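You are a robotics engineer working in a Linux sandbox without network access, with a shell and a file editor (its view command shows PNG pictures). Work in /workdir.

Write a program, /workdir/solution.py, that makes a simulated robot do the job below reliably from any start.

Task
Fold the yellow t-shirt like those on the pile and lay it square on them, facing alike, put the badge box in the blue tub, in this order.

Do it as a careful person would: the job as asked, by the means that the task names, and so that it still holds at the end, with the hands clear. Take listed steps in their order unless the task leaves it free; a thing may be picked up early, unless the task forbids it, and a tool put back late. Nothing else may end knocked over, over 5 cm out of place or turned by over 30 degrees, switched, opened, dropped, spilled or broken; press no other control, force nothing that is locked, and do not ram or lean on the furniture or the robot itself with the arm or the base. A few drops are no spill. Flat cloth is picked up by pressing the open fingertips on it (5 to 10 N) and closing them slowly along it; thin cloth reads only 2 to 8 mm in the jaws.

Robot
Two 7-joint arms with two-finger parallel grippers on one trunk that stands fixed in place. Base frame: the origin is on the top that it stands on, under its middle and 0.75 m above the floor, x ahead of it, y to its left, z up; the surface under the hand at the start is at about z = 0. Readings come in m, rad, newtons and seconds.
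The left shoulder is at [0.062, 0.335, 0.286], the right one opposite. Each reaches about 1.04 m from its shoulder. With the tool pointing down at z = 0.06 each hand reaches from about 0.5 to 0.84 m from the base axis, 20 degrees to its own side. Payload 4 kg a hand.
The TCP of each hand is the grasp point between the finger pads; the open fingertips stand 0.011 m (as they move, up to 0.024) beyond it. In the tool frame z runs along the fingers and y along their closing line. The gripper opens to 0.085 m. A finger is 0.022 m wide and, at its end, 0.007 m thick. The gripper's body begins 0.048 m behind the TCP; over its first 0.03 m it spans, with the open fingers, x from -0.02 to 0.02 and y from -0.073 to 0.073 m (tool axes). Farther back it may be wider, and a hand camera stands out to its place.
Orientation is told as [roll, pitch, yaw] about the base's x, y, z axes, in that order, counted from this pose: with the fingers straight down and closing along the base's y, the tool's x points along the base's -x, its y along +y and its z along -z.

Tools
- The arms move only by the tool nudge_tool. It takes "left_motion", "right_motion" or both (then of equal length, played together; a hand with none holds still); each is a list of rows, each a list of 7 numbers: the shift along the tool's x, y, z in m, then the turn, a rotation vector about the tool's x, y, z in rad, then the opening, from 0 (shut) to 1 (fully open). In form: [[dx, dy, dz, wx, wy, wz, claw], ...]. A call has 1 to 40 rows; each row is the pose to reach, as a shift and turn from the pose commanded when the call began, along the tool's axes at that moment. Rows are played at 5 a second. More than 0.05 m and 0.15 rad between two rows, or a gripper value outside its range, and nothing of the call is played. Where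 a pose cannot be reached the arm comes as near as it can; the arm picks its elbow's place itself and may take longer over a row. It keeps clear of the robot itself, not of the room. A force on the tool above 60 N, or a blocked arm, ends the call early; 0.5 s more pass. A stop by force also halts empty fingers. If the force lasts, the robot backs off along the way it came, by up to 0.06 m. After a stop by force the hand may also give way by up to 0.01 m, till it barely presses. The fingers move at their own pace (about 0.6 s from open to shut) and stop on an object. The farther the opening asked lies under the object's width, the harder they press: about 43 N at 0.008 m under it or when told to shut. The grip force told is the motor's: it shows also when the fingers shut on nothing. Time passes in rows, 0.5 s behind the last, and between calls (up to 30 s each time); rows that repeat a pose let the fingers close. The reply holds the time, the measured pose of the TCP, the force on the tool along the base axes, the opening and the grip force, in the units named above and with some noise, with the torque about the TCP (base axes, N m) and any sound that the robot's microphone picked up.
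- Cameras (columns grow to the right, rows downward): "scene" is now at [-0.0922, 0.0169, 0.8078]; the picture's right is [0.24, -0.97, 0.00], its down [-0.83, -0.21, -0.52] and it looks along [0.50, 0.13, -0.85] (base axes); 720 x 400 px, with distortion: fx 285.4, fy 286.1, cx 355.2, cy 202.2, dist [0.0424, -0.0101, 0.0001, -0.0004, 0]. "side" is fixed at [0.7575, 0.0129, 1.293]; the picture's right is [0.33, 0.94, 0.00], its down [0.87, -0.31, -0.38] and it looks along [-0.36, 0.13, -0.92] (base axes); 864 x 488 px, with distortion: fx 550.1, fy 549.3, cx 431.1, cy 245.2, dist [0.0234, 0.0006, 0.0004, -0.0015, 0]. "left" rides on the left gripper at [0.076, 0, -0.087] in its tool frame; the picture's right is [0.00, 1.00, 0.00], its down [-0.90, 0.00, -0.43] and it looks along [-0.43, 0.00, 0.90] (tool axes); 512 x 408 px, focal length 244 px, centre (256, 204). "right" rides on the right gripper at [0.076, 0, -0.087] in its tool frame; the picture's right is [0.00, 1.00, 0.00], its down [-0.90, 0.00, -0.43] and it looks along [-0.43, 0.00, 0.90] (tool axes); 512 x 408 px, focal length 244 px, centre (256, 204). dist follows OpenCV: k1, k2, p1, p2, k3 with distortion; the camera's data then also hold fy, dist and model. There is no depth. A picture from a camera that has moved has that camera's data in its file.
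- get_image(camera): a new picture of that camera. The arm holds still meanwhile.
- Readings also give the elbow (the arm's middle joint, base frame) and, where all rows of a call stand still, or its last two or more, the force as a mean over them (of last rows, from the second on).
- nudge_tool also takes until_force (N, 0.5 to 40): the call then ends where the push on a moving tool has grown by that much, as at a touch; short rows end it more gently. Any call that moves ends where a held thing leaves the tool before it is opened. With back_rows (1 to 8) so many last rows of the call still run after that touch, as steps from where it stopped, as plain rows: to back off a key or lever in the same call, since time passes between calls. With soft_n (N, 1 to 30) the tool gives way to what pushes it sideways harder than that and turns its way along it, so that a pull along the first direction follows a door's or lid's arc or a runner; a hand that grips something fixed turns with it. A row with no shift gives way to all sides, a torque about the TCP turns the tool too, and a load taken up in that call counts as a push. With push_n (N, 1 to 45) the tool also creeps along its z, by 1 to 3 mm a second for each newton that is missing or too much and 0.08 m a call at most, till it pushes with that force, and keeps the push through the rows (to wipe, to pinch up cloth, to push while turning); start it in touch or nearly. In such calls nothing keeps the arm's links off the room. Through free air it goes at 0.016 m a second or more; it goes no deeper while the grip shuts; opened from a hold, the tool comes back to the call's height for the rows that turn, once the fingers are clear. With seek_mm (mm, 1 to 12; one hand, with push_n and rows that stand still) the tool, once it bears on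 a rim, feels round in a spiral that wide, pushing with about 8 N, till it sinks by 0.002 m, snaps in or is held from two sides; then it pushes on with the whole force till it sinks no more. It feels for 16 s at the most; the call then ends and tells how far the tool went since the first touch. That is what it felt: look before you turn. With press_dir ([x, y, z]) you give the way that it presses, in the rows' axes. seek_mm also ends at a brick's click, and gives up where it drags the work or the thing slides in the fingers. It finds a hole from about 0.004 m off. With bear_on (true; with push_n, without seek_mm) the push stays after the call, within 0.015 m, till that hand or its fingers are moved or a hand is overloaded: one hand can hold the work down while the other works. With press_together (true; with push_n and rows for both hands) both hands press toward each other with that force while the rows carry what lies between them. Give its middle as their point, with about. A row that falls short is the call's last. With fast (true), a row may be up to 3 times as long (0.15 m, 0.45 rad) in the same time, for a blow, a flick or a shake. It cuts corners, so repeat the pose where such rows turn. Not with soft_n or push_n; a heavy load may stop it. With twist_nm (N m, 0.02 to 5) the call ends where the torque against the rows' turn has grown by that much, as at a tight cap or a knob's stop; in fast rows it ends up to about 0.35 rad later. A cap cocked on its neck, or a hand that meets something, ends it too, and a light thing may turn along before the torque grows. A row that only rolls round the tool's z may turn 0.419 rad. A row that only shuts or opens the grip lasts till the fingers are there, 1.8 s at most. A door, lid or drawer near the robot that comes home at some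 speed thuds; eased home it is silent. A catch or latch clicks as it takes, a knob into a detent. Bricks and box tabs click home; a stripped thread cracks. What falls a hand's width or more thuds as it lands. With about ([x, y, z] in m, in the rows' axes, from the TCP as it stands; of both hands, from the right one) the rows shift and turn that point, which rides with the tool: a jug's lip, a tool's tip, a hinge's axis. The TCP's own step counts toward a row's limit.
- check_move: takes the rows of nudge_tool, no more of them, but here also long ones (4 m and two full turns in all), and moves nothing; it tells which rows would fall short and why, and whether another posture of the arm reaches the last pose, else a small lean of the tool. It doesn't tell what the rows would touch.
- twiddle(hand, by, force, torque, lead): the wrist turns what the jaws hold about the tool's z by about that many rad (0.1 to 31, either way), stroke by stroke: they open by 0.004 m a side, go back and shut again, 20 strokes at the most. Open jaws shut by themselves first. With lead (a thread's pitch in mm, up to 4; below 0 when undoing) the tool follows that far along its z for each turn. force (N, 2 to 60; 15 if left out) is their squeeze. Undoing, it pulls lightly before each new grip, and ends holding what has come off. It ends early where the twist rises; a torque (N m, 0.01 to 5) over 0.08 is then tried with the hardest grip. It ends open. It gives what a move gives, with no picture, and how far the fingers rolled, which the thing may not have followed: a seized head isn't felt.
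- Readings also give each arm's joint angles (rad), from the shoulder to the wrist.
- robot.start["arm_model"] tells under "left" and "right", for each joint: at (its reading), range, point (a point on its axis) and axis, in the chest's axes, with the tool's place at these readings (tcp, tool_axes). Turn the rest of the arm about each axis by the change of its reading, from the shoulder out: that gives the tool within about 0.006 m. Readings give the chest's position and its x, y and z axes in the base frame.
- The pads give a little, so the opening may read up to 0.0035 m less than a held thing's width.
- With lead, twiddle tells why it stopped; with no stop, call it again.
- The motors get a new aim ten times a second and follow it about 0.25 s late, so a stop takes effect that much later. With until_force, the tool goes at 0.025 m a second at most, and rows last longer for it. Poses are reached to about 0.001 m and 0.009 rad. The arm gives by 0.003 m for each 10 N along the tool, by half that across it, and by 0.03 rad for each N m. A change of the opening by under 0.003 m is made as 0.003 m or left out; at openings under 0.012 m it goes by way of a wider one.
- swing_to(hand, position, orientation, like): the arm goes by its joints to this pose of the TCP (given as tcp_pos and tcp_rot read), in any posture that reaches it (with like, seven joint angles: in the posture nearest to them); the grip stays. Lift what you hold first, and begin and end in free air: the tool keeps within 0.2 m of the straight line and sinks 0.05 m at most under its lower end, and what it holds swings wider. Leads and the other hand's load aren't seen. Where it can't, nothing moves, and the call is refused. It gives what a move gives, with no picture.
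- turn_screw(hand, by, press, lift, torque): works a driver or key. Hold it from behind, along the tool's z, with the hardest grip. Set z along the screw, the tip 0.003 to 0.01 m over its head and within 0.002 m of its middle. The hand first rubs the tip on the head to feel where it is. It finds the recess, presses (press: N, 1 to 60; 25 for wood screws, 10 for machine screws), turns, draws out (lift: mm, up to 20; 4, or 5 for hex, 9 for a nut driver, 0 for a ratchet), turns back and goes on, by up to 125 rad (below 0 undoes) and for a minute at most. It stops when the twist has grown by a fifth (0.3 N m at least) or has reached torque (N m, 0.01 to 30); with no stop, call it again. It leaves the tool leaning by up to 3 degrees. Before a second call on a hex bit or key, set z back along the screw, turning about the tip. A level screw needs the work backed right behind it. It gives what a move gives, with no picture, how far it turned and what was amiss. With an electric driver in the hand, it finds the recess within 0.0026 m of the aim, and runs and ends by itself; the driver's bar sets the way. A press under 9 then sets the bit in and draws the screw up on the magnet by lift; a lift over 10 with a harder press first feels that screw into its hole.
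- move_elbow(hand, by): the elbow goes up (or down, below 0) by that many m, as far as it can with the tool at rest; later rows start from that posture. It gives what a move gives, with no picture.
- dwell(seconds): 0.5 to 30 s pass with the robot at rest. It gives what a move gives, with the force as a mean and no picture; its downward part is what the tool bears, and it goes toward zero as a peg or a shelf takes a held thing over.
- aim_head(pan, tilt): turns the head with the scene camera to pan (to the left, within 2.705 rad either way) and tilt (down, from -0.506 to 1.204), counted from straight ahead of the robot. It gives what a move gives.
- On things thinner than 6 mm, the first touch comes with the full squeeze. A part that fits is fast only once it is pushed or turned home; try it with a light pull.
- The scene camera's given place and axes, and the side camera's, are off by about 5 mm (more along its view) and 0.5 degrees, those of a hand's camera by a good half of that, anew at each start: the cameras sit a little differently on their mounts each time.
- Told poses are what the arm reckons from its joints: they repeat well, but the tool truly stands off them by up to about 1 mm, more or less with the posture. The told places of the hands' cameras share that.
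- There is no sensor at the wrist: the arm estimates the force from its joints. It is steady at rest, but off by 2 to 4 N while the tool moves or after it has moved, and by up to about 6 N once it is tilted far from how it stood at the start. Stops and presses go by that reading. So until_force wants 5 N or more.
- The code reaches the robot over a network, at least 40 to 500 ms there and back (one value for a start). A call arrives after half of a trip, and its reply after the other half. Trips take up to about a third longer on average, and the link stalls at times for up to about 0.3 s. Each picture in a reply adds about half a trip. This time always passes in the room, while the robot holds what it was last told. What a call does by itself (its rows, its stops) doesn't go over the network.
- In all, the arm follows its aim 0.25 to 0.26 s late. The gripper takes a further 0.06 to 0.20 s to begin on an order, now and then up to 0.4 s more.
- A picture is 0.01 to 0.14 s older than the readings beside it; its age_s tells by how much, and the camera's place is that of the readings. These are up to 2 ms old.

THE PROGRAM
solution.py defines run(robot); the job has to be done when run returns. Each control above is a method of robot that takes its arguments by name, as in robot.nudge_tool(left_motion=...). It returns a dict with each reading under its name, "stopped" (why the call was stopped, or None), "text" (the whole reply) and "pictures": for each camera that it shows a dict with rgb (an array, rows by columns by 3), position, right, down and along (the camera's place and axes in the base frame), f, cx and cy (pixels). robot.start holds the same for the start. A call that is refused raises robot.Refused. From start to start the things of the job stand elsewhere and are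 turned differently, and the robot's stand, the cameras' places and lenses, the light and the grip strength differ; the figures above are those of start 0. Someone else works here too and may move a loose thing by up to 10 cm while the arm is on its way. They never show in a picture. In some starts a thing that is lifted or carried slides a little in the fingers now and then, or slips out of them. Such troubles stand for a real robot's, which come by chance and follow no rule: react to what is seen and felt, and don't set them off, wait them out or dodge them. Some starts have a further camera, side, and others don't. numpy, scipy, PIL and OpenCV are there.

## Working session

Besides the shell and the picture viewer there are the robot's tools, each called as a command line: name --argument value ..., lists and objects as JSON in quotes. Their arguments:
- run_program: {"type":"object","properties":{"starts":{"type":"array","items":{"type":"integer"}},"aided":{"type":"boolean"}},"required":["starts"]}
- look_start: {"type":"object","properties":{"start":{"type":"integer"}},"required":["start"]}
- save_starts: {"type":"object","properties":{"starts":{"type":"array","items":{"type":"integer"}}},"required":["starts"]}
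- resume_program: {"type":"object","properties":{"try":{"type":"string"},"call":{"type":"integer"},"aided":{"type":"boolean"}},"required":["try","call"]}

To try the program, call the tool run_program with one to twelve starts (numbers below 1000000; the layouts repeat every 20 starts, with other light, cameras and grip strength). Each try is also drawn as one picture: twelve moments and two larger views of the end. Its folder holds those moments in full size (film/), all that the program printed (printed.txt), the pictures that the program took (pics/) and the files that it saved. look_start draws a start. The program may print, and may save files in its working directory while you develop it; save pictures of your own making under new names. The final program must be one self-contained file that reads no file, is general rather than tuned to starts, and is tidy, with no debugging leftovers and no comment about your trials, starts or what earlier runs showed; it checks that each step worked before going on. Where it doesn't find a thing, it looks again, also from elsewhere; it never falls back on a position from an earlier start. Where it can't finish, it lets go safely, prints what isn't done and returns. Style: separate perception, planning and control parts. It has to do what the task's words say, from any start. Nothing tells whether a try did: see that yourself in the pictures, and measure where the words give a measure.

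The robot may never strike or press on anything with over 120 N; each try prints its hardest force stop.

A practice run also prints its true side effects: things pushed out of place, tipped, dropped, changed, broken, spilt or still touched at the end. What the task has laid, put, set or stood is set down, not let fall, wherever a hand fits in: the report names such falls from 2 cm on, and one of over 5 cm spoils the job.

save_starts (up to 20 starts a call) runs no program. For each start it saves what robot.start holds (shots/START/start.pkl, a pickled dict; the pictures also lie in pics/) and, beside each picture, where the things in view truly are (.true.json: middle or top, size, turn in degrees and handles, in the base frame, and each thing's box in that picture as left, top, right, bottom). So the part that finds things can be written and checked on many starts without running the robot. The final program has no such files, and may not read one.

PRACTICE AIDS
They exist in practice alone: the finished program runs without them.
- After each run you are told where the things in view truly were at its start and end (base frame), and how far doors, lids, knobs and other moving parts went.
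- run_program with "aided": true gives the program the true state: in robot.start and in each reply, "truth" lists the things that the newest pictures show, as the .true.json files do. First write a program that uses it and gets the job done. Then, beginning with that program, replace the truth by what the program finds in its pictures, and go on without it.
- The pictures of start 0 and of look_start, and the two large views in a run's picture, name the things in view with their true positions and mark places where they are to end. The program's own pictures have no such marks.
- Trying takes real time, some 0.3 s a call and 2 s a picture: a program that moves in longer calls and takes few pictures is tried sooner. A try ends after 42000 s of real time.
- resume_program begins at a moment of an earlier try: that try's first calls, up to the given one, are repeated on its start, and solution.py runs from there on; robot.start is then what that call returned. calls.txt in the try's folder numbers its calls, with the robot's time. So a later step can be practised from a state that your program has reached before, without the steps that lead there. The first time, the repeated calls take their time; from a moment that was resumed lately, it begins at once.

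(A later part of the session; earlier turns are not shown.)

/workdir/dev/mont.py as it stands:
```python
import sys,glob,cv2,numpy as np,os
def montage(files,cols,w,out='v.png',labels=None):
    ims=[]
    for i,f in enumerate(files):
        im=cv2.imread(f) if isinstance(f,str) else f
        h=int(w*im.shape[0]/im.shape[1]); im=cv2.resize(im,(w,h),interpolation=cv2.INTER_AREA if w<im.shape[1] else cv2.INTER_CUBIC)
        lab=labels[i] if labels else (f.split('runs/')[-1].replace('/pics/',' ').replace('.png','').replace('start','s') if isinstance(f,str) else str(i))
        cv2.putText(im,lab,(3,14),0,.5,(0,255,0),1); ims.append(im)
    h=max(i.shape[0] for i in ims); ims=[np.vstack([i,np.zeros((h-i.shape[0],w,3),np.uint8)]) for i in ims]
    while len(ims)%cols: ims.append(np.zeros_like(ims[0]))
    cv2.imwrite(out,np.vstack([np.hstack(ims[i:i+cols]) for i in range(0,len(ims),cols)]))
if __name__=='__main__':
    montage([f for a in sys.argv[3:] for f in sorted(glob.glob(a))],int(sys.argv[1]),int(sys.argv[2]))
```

run_program --starts '[0,1,2,4,7]' --aided true

```text
start 0: the program ran to its end; ended at 220 s after 103 calls; force stops 0; side effects: shirt basket was pushed out of place; fair tee is still touched; picture: runs/008_start0/film.png
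truly, at the start (base frame, m): yellow t-shirt middle [0.398, -0.129, 0.05], its own corners (two of the hem, then the upper outer ends) [[0.357, -0.226, 0.006], [0.374, -0.195, 0.006], [0.438, -0.226, 0.035], [0.425, -0.224, 0.008]], the middle of its top edge [0.42, -0.07, 0.083], 13% lying open; badge box middle [0.669, 0.55, 0.019], turned 81.0 degrees; fair tub top [0.657, 0.706, 0.004], turned 88.0 degrees; shirt basket middle [0.404, -0.125, 0.03], turned 90.0 degrees; folded yellow t-shirt middle [0.376, 0.734, 0.035], turned 93.0 degrees; helper tray middle [0.669, 0.55, 0.005], turned 77.0 degrees; folded yellow t-shirt middle [0.372, 0.728, 0.015], turned 90.0 degrees; yellow plug middle [0.147, 0.425, 0.012], turned -91.0 degrees; shirt board middle [0.378, 0.732, 0.003], turned 91.0 degrees
truly, at the end (base frame, m): yellow t-shirt middle [0.619, -0.062, 0.683], its own corners (two of the hem, then the upper outer ends) [[0.664, -0.079, 0.697], [0.564, -0.118, 0.593], [0.6, -0.08, 0.396], [0.671, -0.02, 0.645]], the middle of its top edge [0.609, -0.153, 0.621], 9% lying open; badge box middle [0.669, 0.55, 0.019], turned 81.0 degrees; fair tub top [0.657, 0.706, 0.004], turned 88.0 degrees

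start 1: the program ran to its end; ended at 230 s after 107 calls; force stops 0; side effects: shirt board was pushed out of place; shirt basket was pushed out of place; fair tee is still touched; picture: runs/008_start1/film.png
truly, at the start (base frame, m): yellow t-shirt middle [0.404, -0.097, 0.05], its own corners (two of the hem, then the upper outer ends) [[0.369, -0.196, 0.006], [0.384, -0.164, 0.006], [0.45, -0.191, 0.035], [0.436, -0.19, 0.008]], the middle of its top edge [0.423, -0.036, 0.083], 12% lying open; badge box middle [0.652, 0.503, 0.019], turned 80.0 degrees; fair tub top [0.647, 0.7, 0.004], turned 90.0 degrees; shirt basket middle [0.41, -0.093, 0.03], turned 94.0 degrees; folded yellow t-shirt middle [0.376, 0.732, 0.035], turned 91.0 degrees; folded yellow t-shirt middle [0.37, 0.728, 0.015], turned 89.0 degrees; shirt board middle [0.377, 0.73, 0.003], turned 90.0 degrees; helper tray middle [0.652, 0.503, 0.005], turned 76.0 degrees; blue tub middle [0.647, 0.7, 0.018], turned 90.0 degrees
truly, at the end (base frame, m): yellow t-shirt middle [0.414, 0.288, 0.404], its own corners (two of the hem, then the upper outer ends) [[0.312, 0.283, 0.506], [0.375, 0.203, 0.223], [0.324, 0.313, 0.105], [0.36, 0.268, 0.41]], the middle of its top edge [0.215, 0.293, 0.457], 12% lying open; badge box middle [0.652, 0.503, 0.019], turned 80.0 degrees; fair tub top [0.647, 0.7, 0.004], turned 90.0 degrees

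start 2: the program ran to its end; ended at 234 s after 104 calls; force stops 0; side effects: shirt basket was pushed out of place; fair tee is still touched; picture: runs/008_start2/film.png
truly, at the start (base frame, m): yellow t-shirt middle [0.404, -0.115, 0.05], its own corners (two of the hem, then the upper outer ends) [[0.373, -0.215, 0.006], [0.387, -0.183, 0.006], [0.453, -0.207, 0.035], [0.44, -0.207, 0.008]], the middle of its top edge [0.421, -0.054, 0.083], 12% lying open; badge box middle [0.677, 0.514, 0.019], turned -174.0 degrees; fair tub top [0.647, 0.695, 0.004], turned 93.0 degrees; shirt basket middle [0.41, -0.111, 0.03], turned 96.0 degrees; helper tray middle [0.677, 0.514, 0.005], turned -178.0 degrees; folded yellow t-shirt middle [0.376, 0.732, 0.035], turned 91.0 degrees; folded yellow t-shirt middle [0.37, 0.728, 0.015], turned 89.0 degrees; yellow plug middle [0.147, 0.425, 0.012], turned -91.0 degrees; shirt board middle [0.377, 0.73, 0.003], turned 90.0 degrees
truly, at the end (base frame, m): yellow t-shirt middle [0.615, -0.059, 0.672], its own corners (two of the hem, then the upper outer ends) [[0.723, -0.099, 0.719], [0.581, -0.135, 0.482], [0.642, -0.099, 0.787], [0.682, 0.009, 0.444]], the middle of its top edge [0.678, -0.036, 0.578], 8% lying open; badge box middle [0.677, 0.514, 0.019], turned -174.0 degrees; fair tub top [0.647, 0.695, 0.004], turned 93.0 degrees; helper tray middle [0.677, 0.514, 0.005], turned -178.0 degrees
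Trying again: the shirt is not in the fingers.

start 4: the program ran to its end; ended at 218 s after 114 calls; force stops 0; side effects: shirt board was pushed out of place; shirt basket was pushed out of place; fair tee is still touched; picture: runs/008_start4/film.png
truly, at the start (base frame, m): yellow t-shirt middle [0.409, -0.108, 0.05], its own corners (two of the hem, then the upper outer ends) [[0.365, -0.204, 0.006], [0.383, -0.174, 0.006], [0.446, -0.206, 0.035], [0.432, -0.205, 0.008]], the middle of its top edge [0.433, -0.05, 0.083], 13% lying open; badge box middle [0.661, 0.517, 0.019], turned 67.0 degrees; fair tub top [0.647, 0.7, 0.004], turned 90.0 degrees; shirt basket middle [0.415, -0.105, 0.03], turned 88.0 degrees; helper tray middle [0.661, 0.517, 0.005], turned 63.0 degrees; folded yellow t-shirt middle [0.377, 0.726, 0.035], turned 92.0 degrees; folded yellow t-shirt middle [0.371, 0.721, 0.015], turned 89.0 degrees; shirt board middle [0.378, 0.724, 0.003], turned 91.0 degrees; blue tub middle [0.647, 0.7, 0.018], turned 90.0 degrees; yellow plug middle [0.147, 0.425, 0.012], turned -91.0 degrees
truly, at the end (base frame, m): yellow t-shirt middle [0.459, 0.364, 0.053], its own corners (two of the hem, then the upper outer ends) [[0.59, 0.381, 0.017], [0.606, 0.339, 0.002], [0.33, 0.278, 0.046], [0.338, 0.424, 0.051]], the middle of its top edge [0.209, 0.363, 0.047], 31% lying open; badge box middle [0.661, 0.517, 0.019], turned 67.0 degrees; fair tub top [0.647, 0.7, 0.004], turned 90.0 degrees; shirt board middle [0.376, 0.35, 0.003], turned 90.0 degrees; folded yellow t-shirt middle [0.375, 0.364, 0.035], turned 91.0 degrees; folded yellow t-shirt middle [0.369, 0.358, 0.015], turned 89.0 degrees; yellow plug middle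 [0.147, 0.425, 0.012], turned -91.0 degrees; blue plug middle [0.113, 0.455, 0.011], turned -178.0 degrees; helper tray middle [0.661, 0.517, 0.005], turned 63.0 degrees; white plug middle [0.011, 0.42, 0.012], turned -78.0 degrees; green plug middle [0.045, 0.47, 0.011], turned -21.0 degrees; red plug middle [-0.023, 0.46, 0.011], turned -5.0 degrees; yellow lead middle [0.147, 0.635, 0.007]

start 7: the program ran to its end; ended at 236 s after 107 calls; force stops 0; side effects: shirt basket was pushed out of place; helper tray was pushed out of place; fair tee is still touched; picture: runs/008_start7/film.png
truly, at the start (base frame, m): yellow t-shirt middle [0.404, -0.125, 0.05], its own corners (two of the hem, then the upper outer ends) [[0.358, -0.22, 0.006], [0.377, -0.19, 0.006], [0.439, -0.223, 0.035], [0.426, -0.221, 0.008]], the middle of its top edge [0.429, -0.067, 0.083], 12% lying open; badge box middle [0.653, 0.451, 0.019], turned 50.0 degrees; fair tub top [0.66, 0.702, 0.004], turned 94.0 degrees; shirt basket middle [0.41, -0.121, 0.03], turned 87.0 degrees; helper tray middle [0.653, 0.451, 0.005], turned 46.0 degrees; yellow plug middle [0.147, 0.425, 0.012], turned -91.0 degrees
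truly, at the end (base frame, m): yellow t-shirt middle [0.464, -0.021, 0.01], its own corners (two of the hem, then the upper outer ends) [[0.728, 0.048, 0.002], [0.324, -0.077, 0.002], [0.248, -0.053, 0.001], [0.706, -0.179, 0.001]], the middle of its top edge [0.396, -0.092, 0.002], 50% lying open; badge box middle [0.672, 0.543, 0.019], turned 50.0 degrees; fair tub top [0.66, 0.702, 0.004], turned 94.0 degrees; shirt basket middle [0.412, -0.364, 0.03], turned 90.0 degrees
```

```bash
cd /workdir; for l in 0 1 2 4 7; do echo LANE $l; grep -v '^        \|^   \[\|^> \|^STATE\|find_tip\|hanging_tip\|find_tub\|find_box\|find_tray\|find_basket' runs/008_start$l/log.txt | cut -c1-170 | sed -n '5,80p'; grep 'TEXT\|STOP\|REFUSED' runs/008_start$l/log.txt | cut -c1-220; done
```

```text
LANE 0
< [27] t=52.3 slide_basket None
  find_print 0.7153 None area 0.036
  find_neck 0.0052 None area 0.036
< [34] t=67.7 pick_up right
< [40] t=77.6 take_tip None
< [42] t=86.7 hand_over None
< [49] t=94.7 take_tip None
< [50] t=99.7 take_corners None
   stance [ 0.215  0.155  0.015 90.   ] 0.752
< [52] t=106.8 lay_doubled None
  find_print 0.7455 None area 0.201
  find_neck 0.0020 P([ 0.478 -0.078] 49) area 0.201
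< [57] t=109.7 shoulder_spots ([0.542 0.151],[ 0.252 -0.166])
< [59] t=123.2 pinch None
   stance [ 0.78   0.117  0.61  90.   ] 0.433
< [64] t=129.6 shows_print False
   stance [ 0.25   0.117  0.01  90.   ] 0.433
< [66] t=137.2 spread None
  find_print 0.3289 P([0.132 0.115] -86) area 0.250
  find_print 0.3185 P([0.136 0.114] -85) area 0.175
< [73] t=146.2 look_closely (,P([0.136 0.114] -85))
< [73] t=146.2 fold_misfits [0.1 0.1]
< [73] t=146.2 assess flat
  find_neck 0.0056 None area 0.250
< [73] t=146.2 seam_spots ([ 0.517 -0.096],[0.483 0.335])
< [75] t=159.0 pinch None
   stance [  0.48   -0.215   0.413 180.   ] 0.432
   stance [  0.48    0.158   0.01  180.   ] 0.432
< [82] t=173.9 fold_in_half None
  find_print 0.2200 P([ 0.405 -0.236] -10) area 0.193
  find_print 0.1945 P([ 0.403 -0.234] -11) area 0.194
< [91] t=191.9 look_closely (,P([ 0.403 -0.234] -11))
< [91] t=191.9 fold_misfits [0.009 0.068]
< [91] t=191.9 assess crumpled
  find_neck 0.0040 None area 0.193
< [95] t=207.8 pinch None
< [97] t=207.8 pick_up right
< [103] t=220.1 take_tip None
STOPPED Fri Jan  1 05:06:56 2027
END 220.1 Fri Jan  1 05:06:56 2027
   [17] nudge_tool 14 {'until_force': 6} t=33.9 dt=2.5 real=14 02:59 STOP stopped in row 9 (left hand): the force on the tool changed by as much as was asked; the commanded pose now lies on the row's line, as far along a
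STOPPED Fri Jan  1 05:06:56 2027
LANE 1
< [27] t=55.0 slide_basket None
  find_print 0.6353 None area 0.037
  find_neck 0.0054 None area 0.037
< [34] t=67.7 pick_up right
< [40] t=77.6 take_tip None
< [42] t=86.2 hand_over None
< [53] t=97.5 take_tip None
< [54] t=103.5 take_corners None
   stance [ 0.215  0.155  0.015 90.   ] 0.749
< [56] t=109.7 lay_doubled None
  find_print 0.8323 None area 0.210
  find_neck 0.0013 P([ 0.495 -0.065] 50) area 0.210
< [61] t=112.7 shoulder_spots ([0.547 0.17 ],[ 0.275 -0.163])
< [63] t=125.7 pinch None
   stance [ 0.78   0.119  0.61  90.   ] 0.428
< [68] t=131.6 shows_print False
   stance [ 0.25   0.119  0.01  90.   ] 0.428
< [70] t=139.7 spread None
  find_print 0.3114 P([0.141 0.095] -83) area 0.253
  find_print 0.2372 P([0.144 0.118] -89) area 0.174
< [77] t=147.9 look_closely (,P([0.144 0.118] -89))
< [77] t=147.9 fold_misfits [0.1 0.1]
< [77] t=147.9 assess flat
  find_neck 0.0065 None area 0.253
< [77] t=147.9 seam_spots ([ 0.512 -0.074],[0.507 0.351])
< [79] t=160.7 pinch None
   stance [  0.48   -0.215   0.416 180.   ] 0.423
   stance [  0.48    0.161   0.01  180.   ] 0.423
< [86] t=175.1 fold_in_half None
  find_print 0.0729 P([ 0.49  -0.213] -1) area 0.176
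  find_print 0.0777 P([ 0.487 -0.212] -1) area 0.173
< [95] t=192.8 look_closely (,P([ 0.487 -0.212] -1))
< [95] t=192.8 fold_misfits [0.01  0.017]
< [95] t=192.8 assess halved
< [97] t=196.5 find_pile B([0.371 0.734] 0 [0.366 0.288 0.043])
< [102] t=211.6 find_pile B([0.372 0.369] 0 [0.368 0.288 0.043])
< [102] t=211.6 slide_board None
< [102] t=211.6 fold_misfits [0.008 0.015]
< [104] t=221.8 pinch None
   stance [0.417 0.283 0.594 0.   ] 0.257
STOPPED Fri Jan  1 05:06:25 2027
END 230.4 Fri Jan  1 05:06:25 2027
   [17] nudge_tool 14 {'until_force': 6} t=36.9 dt=2.7 real=14 02:59 STOP stopped in row 10 (left hand): the force on the tool changed by as much as was asked; the commanded pose now lies on the row's line, as far along 
STOPPED Fri Jan  1 05:06:25 2027
LANE 2
< [27] t=55.9 slide_basket None
  find_print 0.6292 None area 0.037
  find_neck 0.0054 None area 0.037
< [34] t=70.1 pick_up right
< [40] t=84.2 take_tip None
< [42] t=93.1 hand_over None
< [49] t=100.2 take_tip None
< [50] t=105.3 take_corners TROUBLE the shirt is not in the fingers
< [50] t=105.3 lay_doubled TROUBLE the shirt is not in the fingers
PRINT Trying again: the shirt is not in the fingers.
PUT DOWN
  find_print 0.7544 None area 0.096
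  find_neck 0.0055 None area 0.096
< [64] t=137.9 pick_up right
< [72] t=149.8 take_tip None
< [74] t=158.5 hand_over None
< [85] t=171.1 take_tip None
< [86] t=176.7 take_corners None
   stance [ 0.215  0.155  0.015 90.   ] 0.759
< [88] t=184.6 lay_doubled None
  find_print 1.0000 None area 0.166
  find_neck 0.0065 None area 0.166
< [101] t=227.7 pinch None
< [103] t=227.7 pick_up right
STOPPED Fri Jan  1 05:07:04 2027
END 233.5 Fri Jan  1 05:07:04 2027
   [17] nudge_tool 14 {'until_force': 6} t=36.6 dt=2.7 real=18 02:59 STOP stopped in row 10 (left hand): the force on the tool changed by as much as was asked; the commanded pose now lies on the row's line, as far along 
STOPPED Fri Jan  1 05:07:04 2027
LANE 4
< [27] t=48.1 slide_basket None
  find_print 0.5889 None area 0.037
  find_neck 0.0054 None area 0.037
< [34] t=59.5 pick_up right
< [40] t=69.5 take_tip None
< [42] t=78.0 hand_over None
< [57] t=89.8 take_tip None
< [58] t=94.7 take_corners None
   stance [ 0.215  0.155  0.015 90.   ] 0.732
< [60] t=100.6 lay_doubled None
  find_print 0.7248 None area 0.229
  find_neck 0.0018 P([ 0.536 -0.047] 53) area 0.229
< [65] t=102.9 shoulder_spots ([0.579 0.19 ],[ 0.317 -0.151])
< [67] t=116.0 pinch None
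   stance [ 0.78   0.121  0.61  90.   ] 0.43
< [72] t=122.2 shows_print False
   stance [ 0.25   0.121  0.01  90.   ] 0.43
< [74] t=129.1 spread None
  find_print 0.2858 P([0.13 0.13] -92) area 0.252
  find_print 0.2916 P([0.131 0.125] -92) area 0.187
< [81] t=137.7 look_closely (,P([0.131 0.125] -92))
< [81] t=137.7 fold_misfits [0.1 0.1]
< [81] t=137.7 assess flat
  find_neck 0.0063 None area 0.252
< [81] t=137.7 seam_spots ([ 0.485 -0.09 ],[0.499 0.342])
< [83] t=150.6 pinch None
   stance [  0.48   -0.215   0.411 180.   ] 0.432
   stance [  0.48    0.156   0.01  180.   ] 0.432
< [90] t=162.3 fold_in_half None
  find_print 0.1178 P([ 0.483 -0.207] 0) area 0.182
  find_print 0.1230 P([ 0.484 -0.212] -0) area 0.183
< [99] t=178.3 look_closely (,P([ 0.484 -0.212] -0))
< [99] t=178.3 fold_misfits [0.02 0.02]
< [99] t=178.3 assess halved
< [101] t=181.6 find_pile B([0.378 0.729] 2 [0.361 0.283 0.043])
< [106] t=195.5 find_pile B([0.376 0.364] 0 [0.36  0.285 0.043])
< [106] t=195.5 slide_board None
< [106] t=195.5 fold_misfits [0.021 0.021]
< [108] t=205.1 pinch None
   stance [0.425 0.275 0.592 0.481] 0.256
   stance [0.425 0.242 0.055 0.481] 0.256
STOPPED Fri Jan  1 05:05:22 2027
END 217.8 Fri Jan  1 05:05:22 2027
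   [17] nudge_tool 14 {'until_force': 6} t=31.5 dt=2.5 real=20 02:59 STOP stopped in row 9 (left hand): the force on the tool changed by as much as was asked; the commanded pose now lies on the row's line, as far along a
STOPPED Fri Jan  1 05:05:22 2027
LANE 7
< [32] t=60.7 slide_tray None
< [39] t=76.8 slide_basket None
  find_print 0.6008 None area 0.036
  find_neck 0.0054 None area 0.036
< [46] t=94.9 pick_up right
< [52] t=109.7 take_tip None
< [54] t=118.6 hand_over None
< [61] t=126.9 take_tip None
< [62] t=132.2 take_corners None
   stance [ 0.215  0.155  0.015 90.   ] 0.759
< [64] t=138.6 lay_doubled None
  find_print 0.9288 None area 0.201
  find_neck 0.0013 P([ 0.451 -0.089] 46) area 0.201
< [69] t=141.6 shoulder_spots ([0.528 0.137],[ 0.28  -0.146])
< [71] t=156.5 pinch None
   stance [ 0.78   0.152  0.61  90.   ] 0.376
< [76] t=162.9 shows_print False
   stance [ 0.25   0.152  0.01  90.   ] 0.376
< [78] t=170.4 spread None
  find_print 0.4092 P([0.581 0.136] 88) area 0.242
  find_print 0.3881 P([0.179 0.154] -92) area 0.176
< [87] t=187.2 look_closely (,P([0.179 0.154] -92))
< [87] t=187.2 fold_misfits [0.1 0.1]
< [87] t=187.2 assess flat
  find_neck 0.0061 None area 0.242
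< [87] t=187.2 seam_spots ([ 0.539 -0.07 ],[0.554 0.336])
< [89] t=200.0 pinch None
   stance [  0.48   -0.215   0.418 180.   ] 0.407
   stance [  0.48    0.163   0.01  180.   ] 0.407
< [96] t=215.0 fold_in_half None
  find_print 0.0884 P([ 0.396 -0.295] -13) area 0.174
  find_print 0.1177 P([ 0.394 -0.29 ] -12) area 0.168
< [103] t=224.5 look_closely (,P([ 0.394 -0.29 ] -12))
< [103] t=224.5 fold_misfits [0.071 0.1  ]
< [103] t=224.5 assess crumpled
  find_neck 0.0070 None area 0.174
< [107] t=236.0 pinch None
STOPPED Fri Jan  1 05:05:36 2027
END 236.0 Fri Jan  1 05:05:36 2027
   [17] nudge_tool 14 {'until_force': 6} t=38.1 dt=2.7 real=22 02:59 STOP stopped in row 10 (left hand): the force on the tool changed by as much as was asked; the commanded pose now lies on the row's line, as far along 
STOPPED Fri Jan  1 05:05:36 2027
```

```bash
cd /workdir; cat dev/pick.py; cat sim/mont.py; grep -n 'side' runs/008_start4/log.txt | cut -c1-100
```

```text
"""pick.py RUN COLS W 'spec' ... ; spec = KEY[+k]:camera[:x0,y0,x1,y1]  -> k-th picture of that camera after the log line matching KEY"""
import sys,re,glob,cv2,numpy as np
sys.path.insert(0,'/workdir/sim'); import mont
run,cols,w=sys.argv[1],int(sys.argv[2]),int(sys.argv[3]); ims=[];labels=[]
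lanes=None
if '@' in run: run,l=run.split('@'); lanes=[int(x) for x in l.split(',')]
dirs=sorted(glob.glob(f'/workdir/runs/{run}_*start*'),key=lambda d:int(re.findall(r'start(\d+)',d)[-1]))
for d in dirs:
    lane=int(re.findall(r'start(\d+)',d)[-1])
    if lanes and lane not in lanes: continue
    L=open(d+'/log.txt').read().split('\n')
    for spec in sys.argv[4:]:
        p=spec.split(':'); m=re.match(r'(.*?)(?:#(\d+))?([+-]\d+)?$',p[0]); key,occ,k=m[1],int(m[2] or 0),int(m[3] or 0)
        hit=[l for l in L if re.search(key,l) and re.search(r'\[(\d+)\]',l)]
        im=None
        if len(hit)>occ:
            n=int(re.search(r'\[(\d+)\]',hit[occ])[1]); fs=sorted(glob.glob(f'{d}/pics/*_{p[1]}.png')); ns=[0]+[int(re.search(r'\[(\d+)\]',l)[1]) for l in L if 'get_image' in l and p[1] in l]
            i=sum(x<=n for x in ns)+k
            if 0<=i<len(fs):
                im=cv2.imread(fs[i]); lab=f'{lane}:{ns[i]}'
                if len(p)>2: x0,y0,x1,y1=map(int,p[2].split(',')); im=im[y0:y1,x0:x1]
        if im is not None: ims.append(im); labels.append(lab)
        elif len(sys.argv)>5: ims.append(np.zeros((10,20,3),np.uint8)); labels.append(str(lane))
mont.montage(ims,cols,w,labels=labels)
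import sys,glob,cv2,numpy as np,os
def montage(files,cols,w,out='/workdir/sim/v.png',labels=None):
    ims=[]
    for i,f in enumerate(files):
        im=cv2.imread(f) if isinstance(f,str) else f
        h=int(w*im.shape[0]/im.shape[1]); im=cv2.resize(im,(w,h),interpolation=cv2.INTER_AREA if w<im.shape[1] else cv2.INTER_CUBIC)
        lab=labels[i] if labels else (f.split('runs/')[-1].replace('/pics/',' ').replace('.png','').replace('start','s') if isinstance(f,str) else str(i))
        cv2.putText(im,lab,(3,14),0,.5,(0,255,0),1); ims.append(im)
    h=max(i.shape[0] for i in ims); ims=[np.vstack([i,np.zeros((h-i.shape[0],w,3),np.uint8)]) for i in ims]
    while len(ims)%cols: ims.append(np.zeros_like(ims[0]))
    cv2.imwrite(out,np.vstack([np.hstack(ims[i:i+cols]) for i in range(0,len(ims),cols)]))
if __name__=='__main__':
    montage([f for a in sys.argv[3:] for f in sorted(glob.glob(a))],int(sys.argv[1]),int(sys.argv[2]))
146:   [61] get_image  {'camera': 'side'} t=100.6 dt=0.0 real=6 04:17 
173:   [71] get_image  {'camera': 'side'} t=122.2 dt=0.0 real=6 04:29 
184:   [75] get_image  {'camera': 'side'} t=129.1 dt=0.0 real=5 04:32 
220:   [87] get_image  {'camera': 'side'} t=156.6 dt=0.0 real=6 04:42 
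230:   [91] get_image  {'camera': 'side'} t=162.3 dt=0.0 real=2 04:45 
287:   [112] get_image  {'camera': 'side'} t=212.3 dt=0.0 real=6 05:01 
```

```bash
cd /workdir; python dev/pick.py 008@0,1,4,7 4 480 '< .*lay_doubled:side:130,0,730,488' '< .*shows_print-1:scene' '< .* spread:side:130,0,730,488' '< .*fold_in_half:side:130,0,730,488'
```

```text
(no output)
```

View /workdir/sim/v.png

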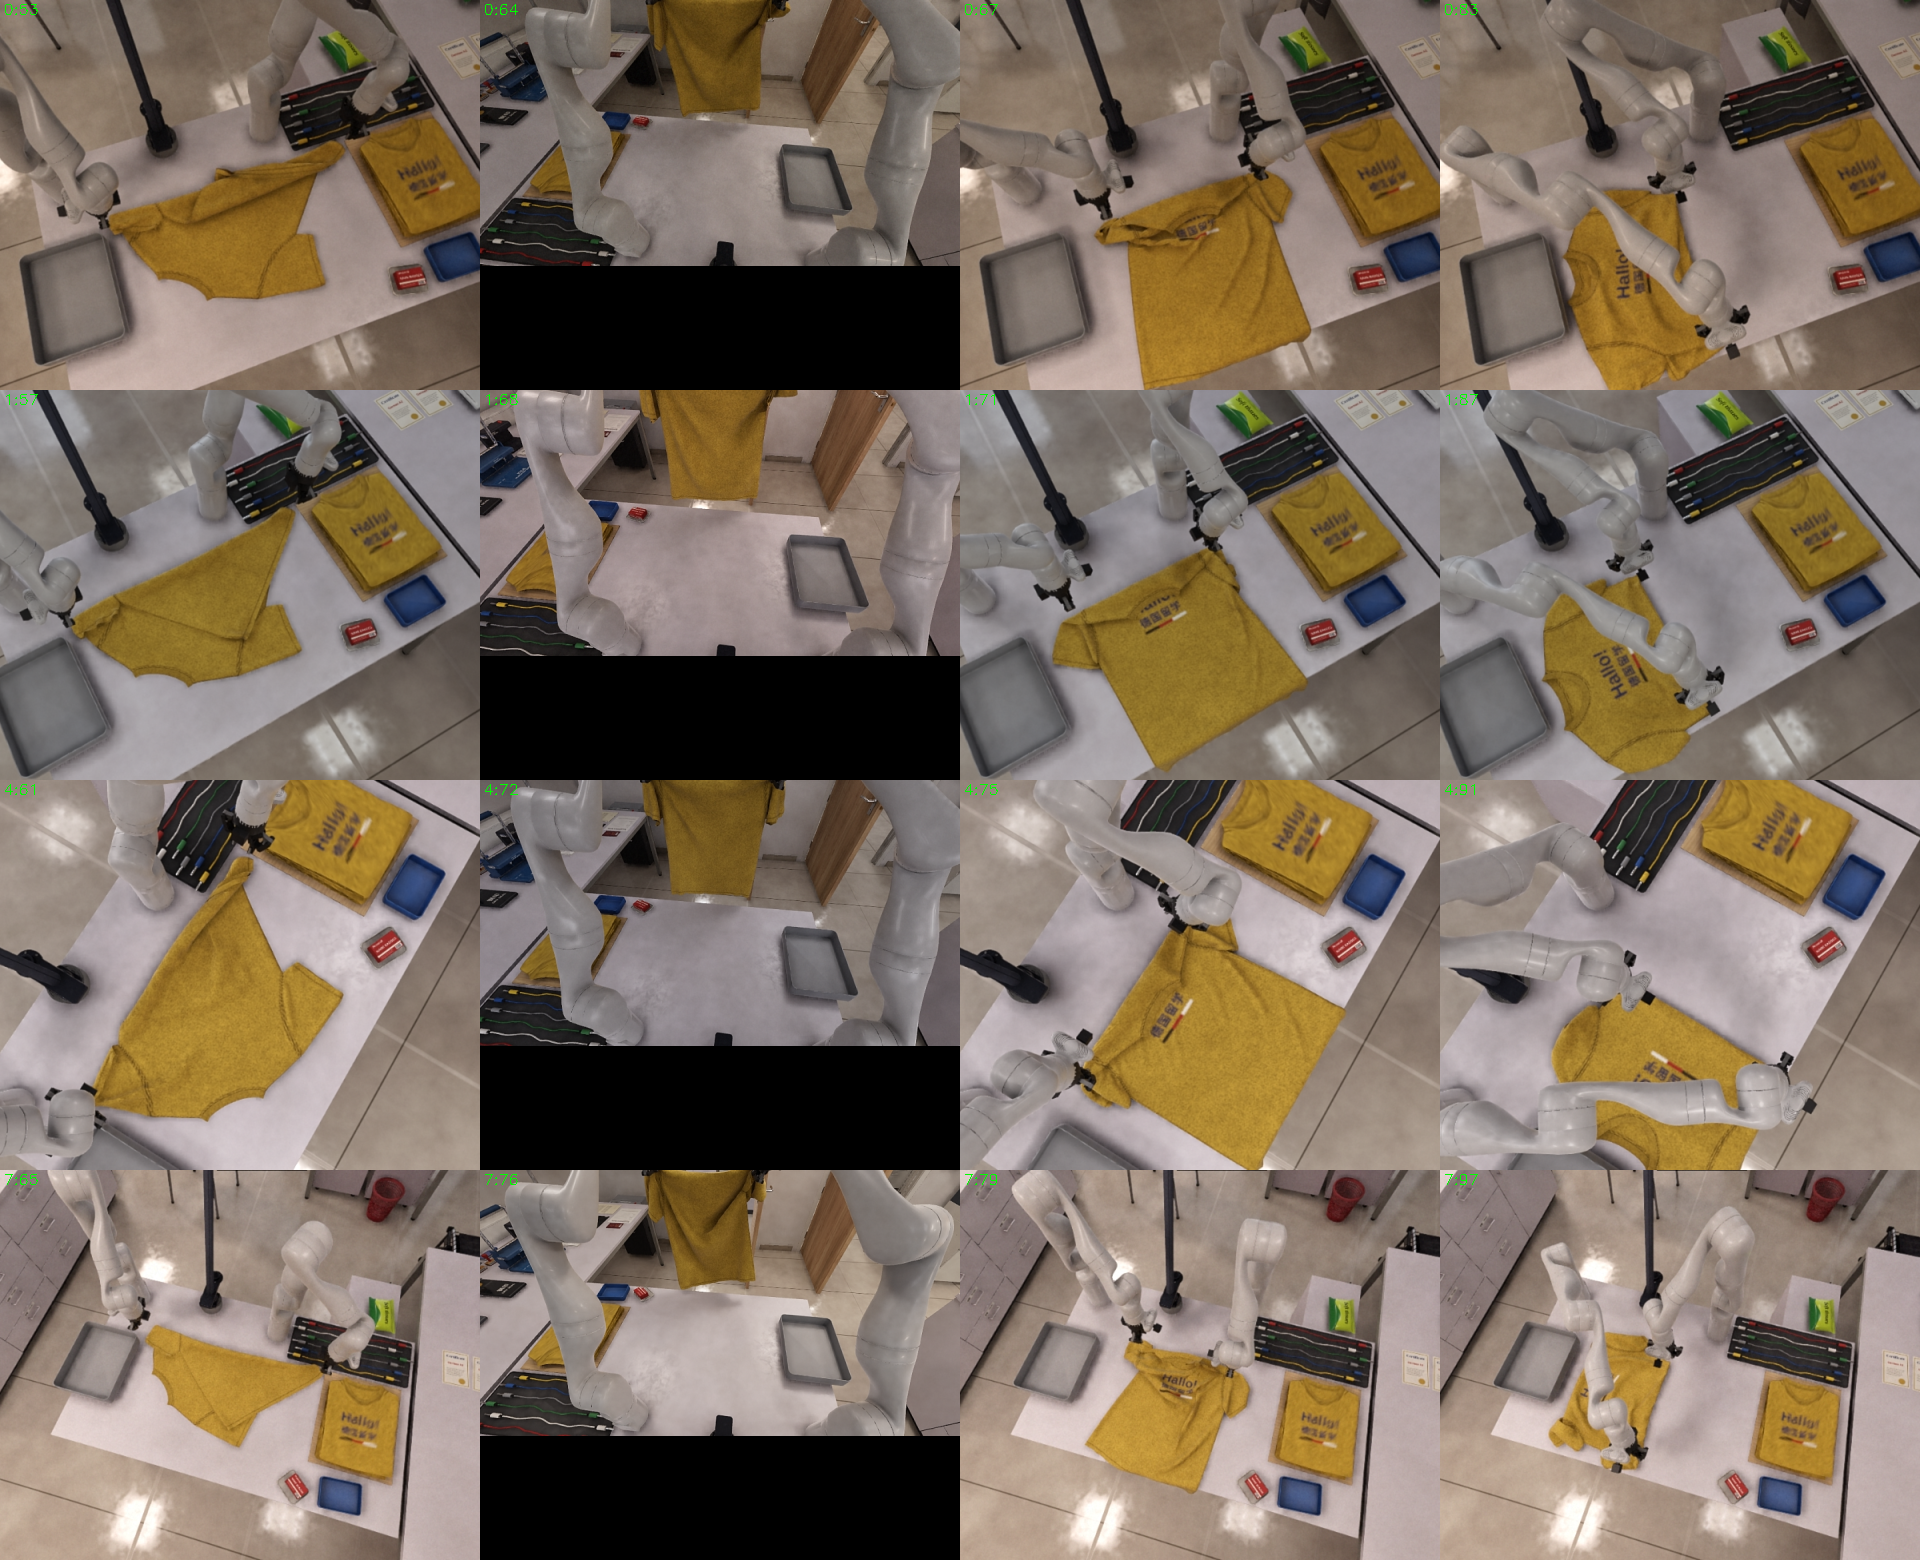

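```bash
cd /workdir; python dev/pick.py 008@0,1,4,7 5 390 '< .*look_closely-1:right' '< .*seam_spots:left' '< .*seam_spots:right' '< .*seam_spots:scene:200,0,720,400' '< .*look_closely#1-1:right'
```

```text
(no output)
```

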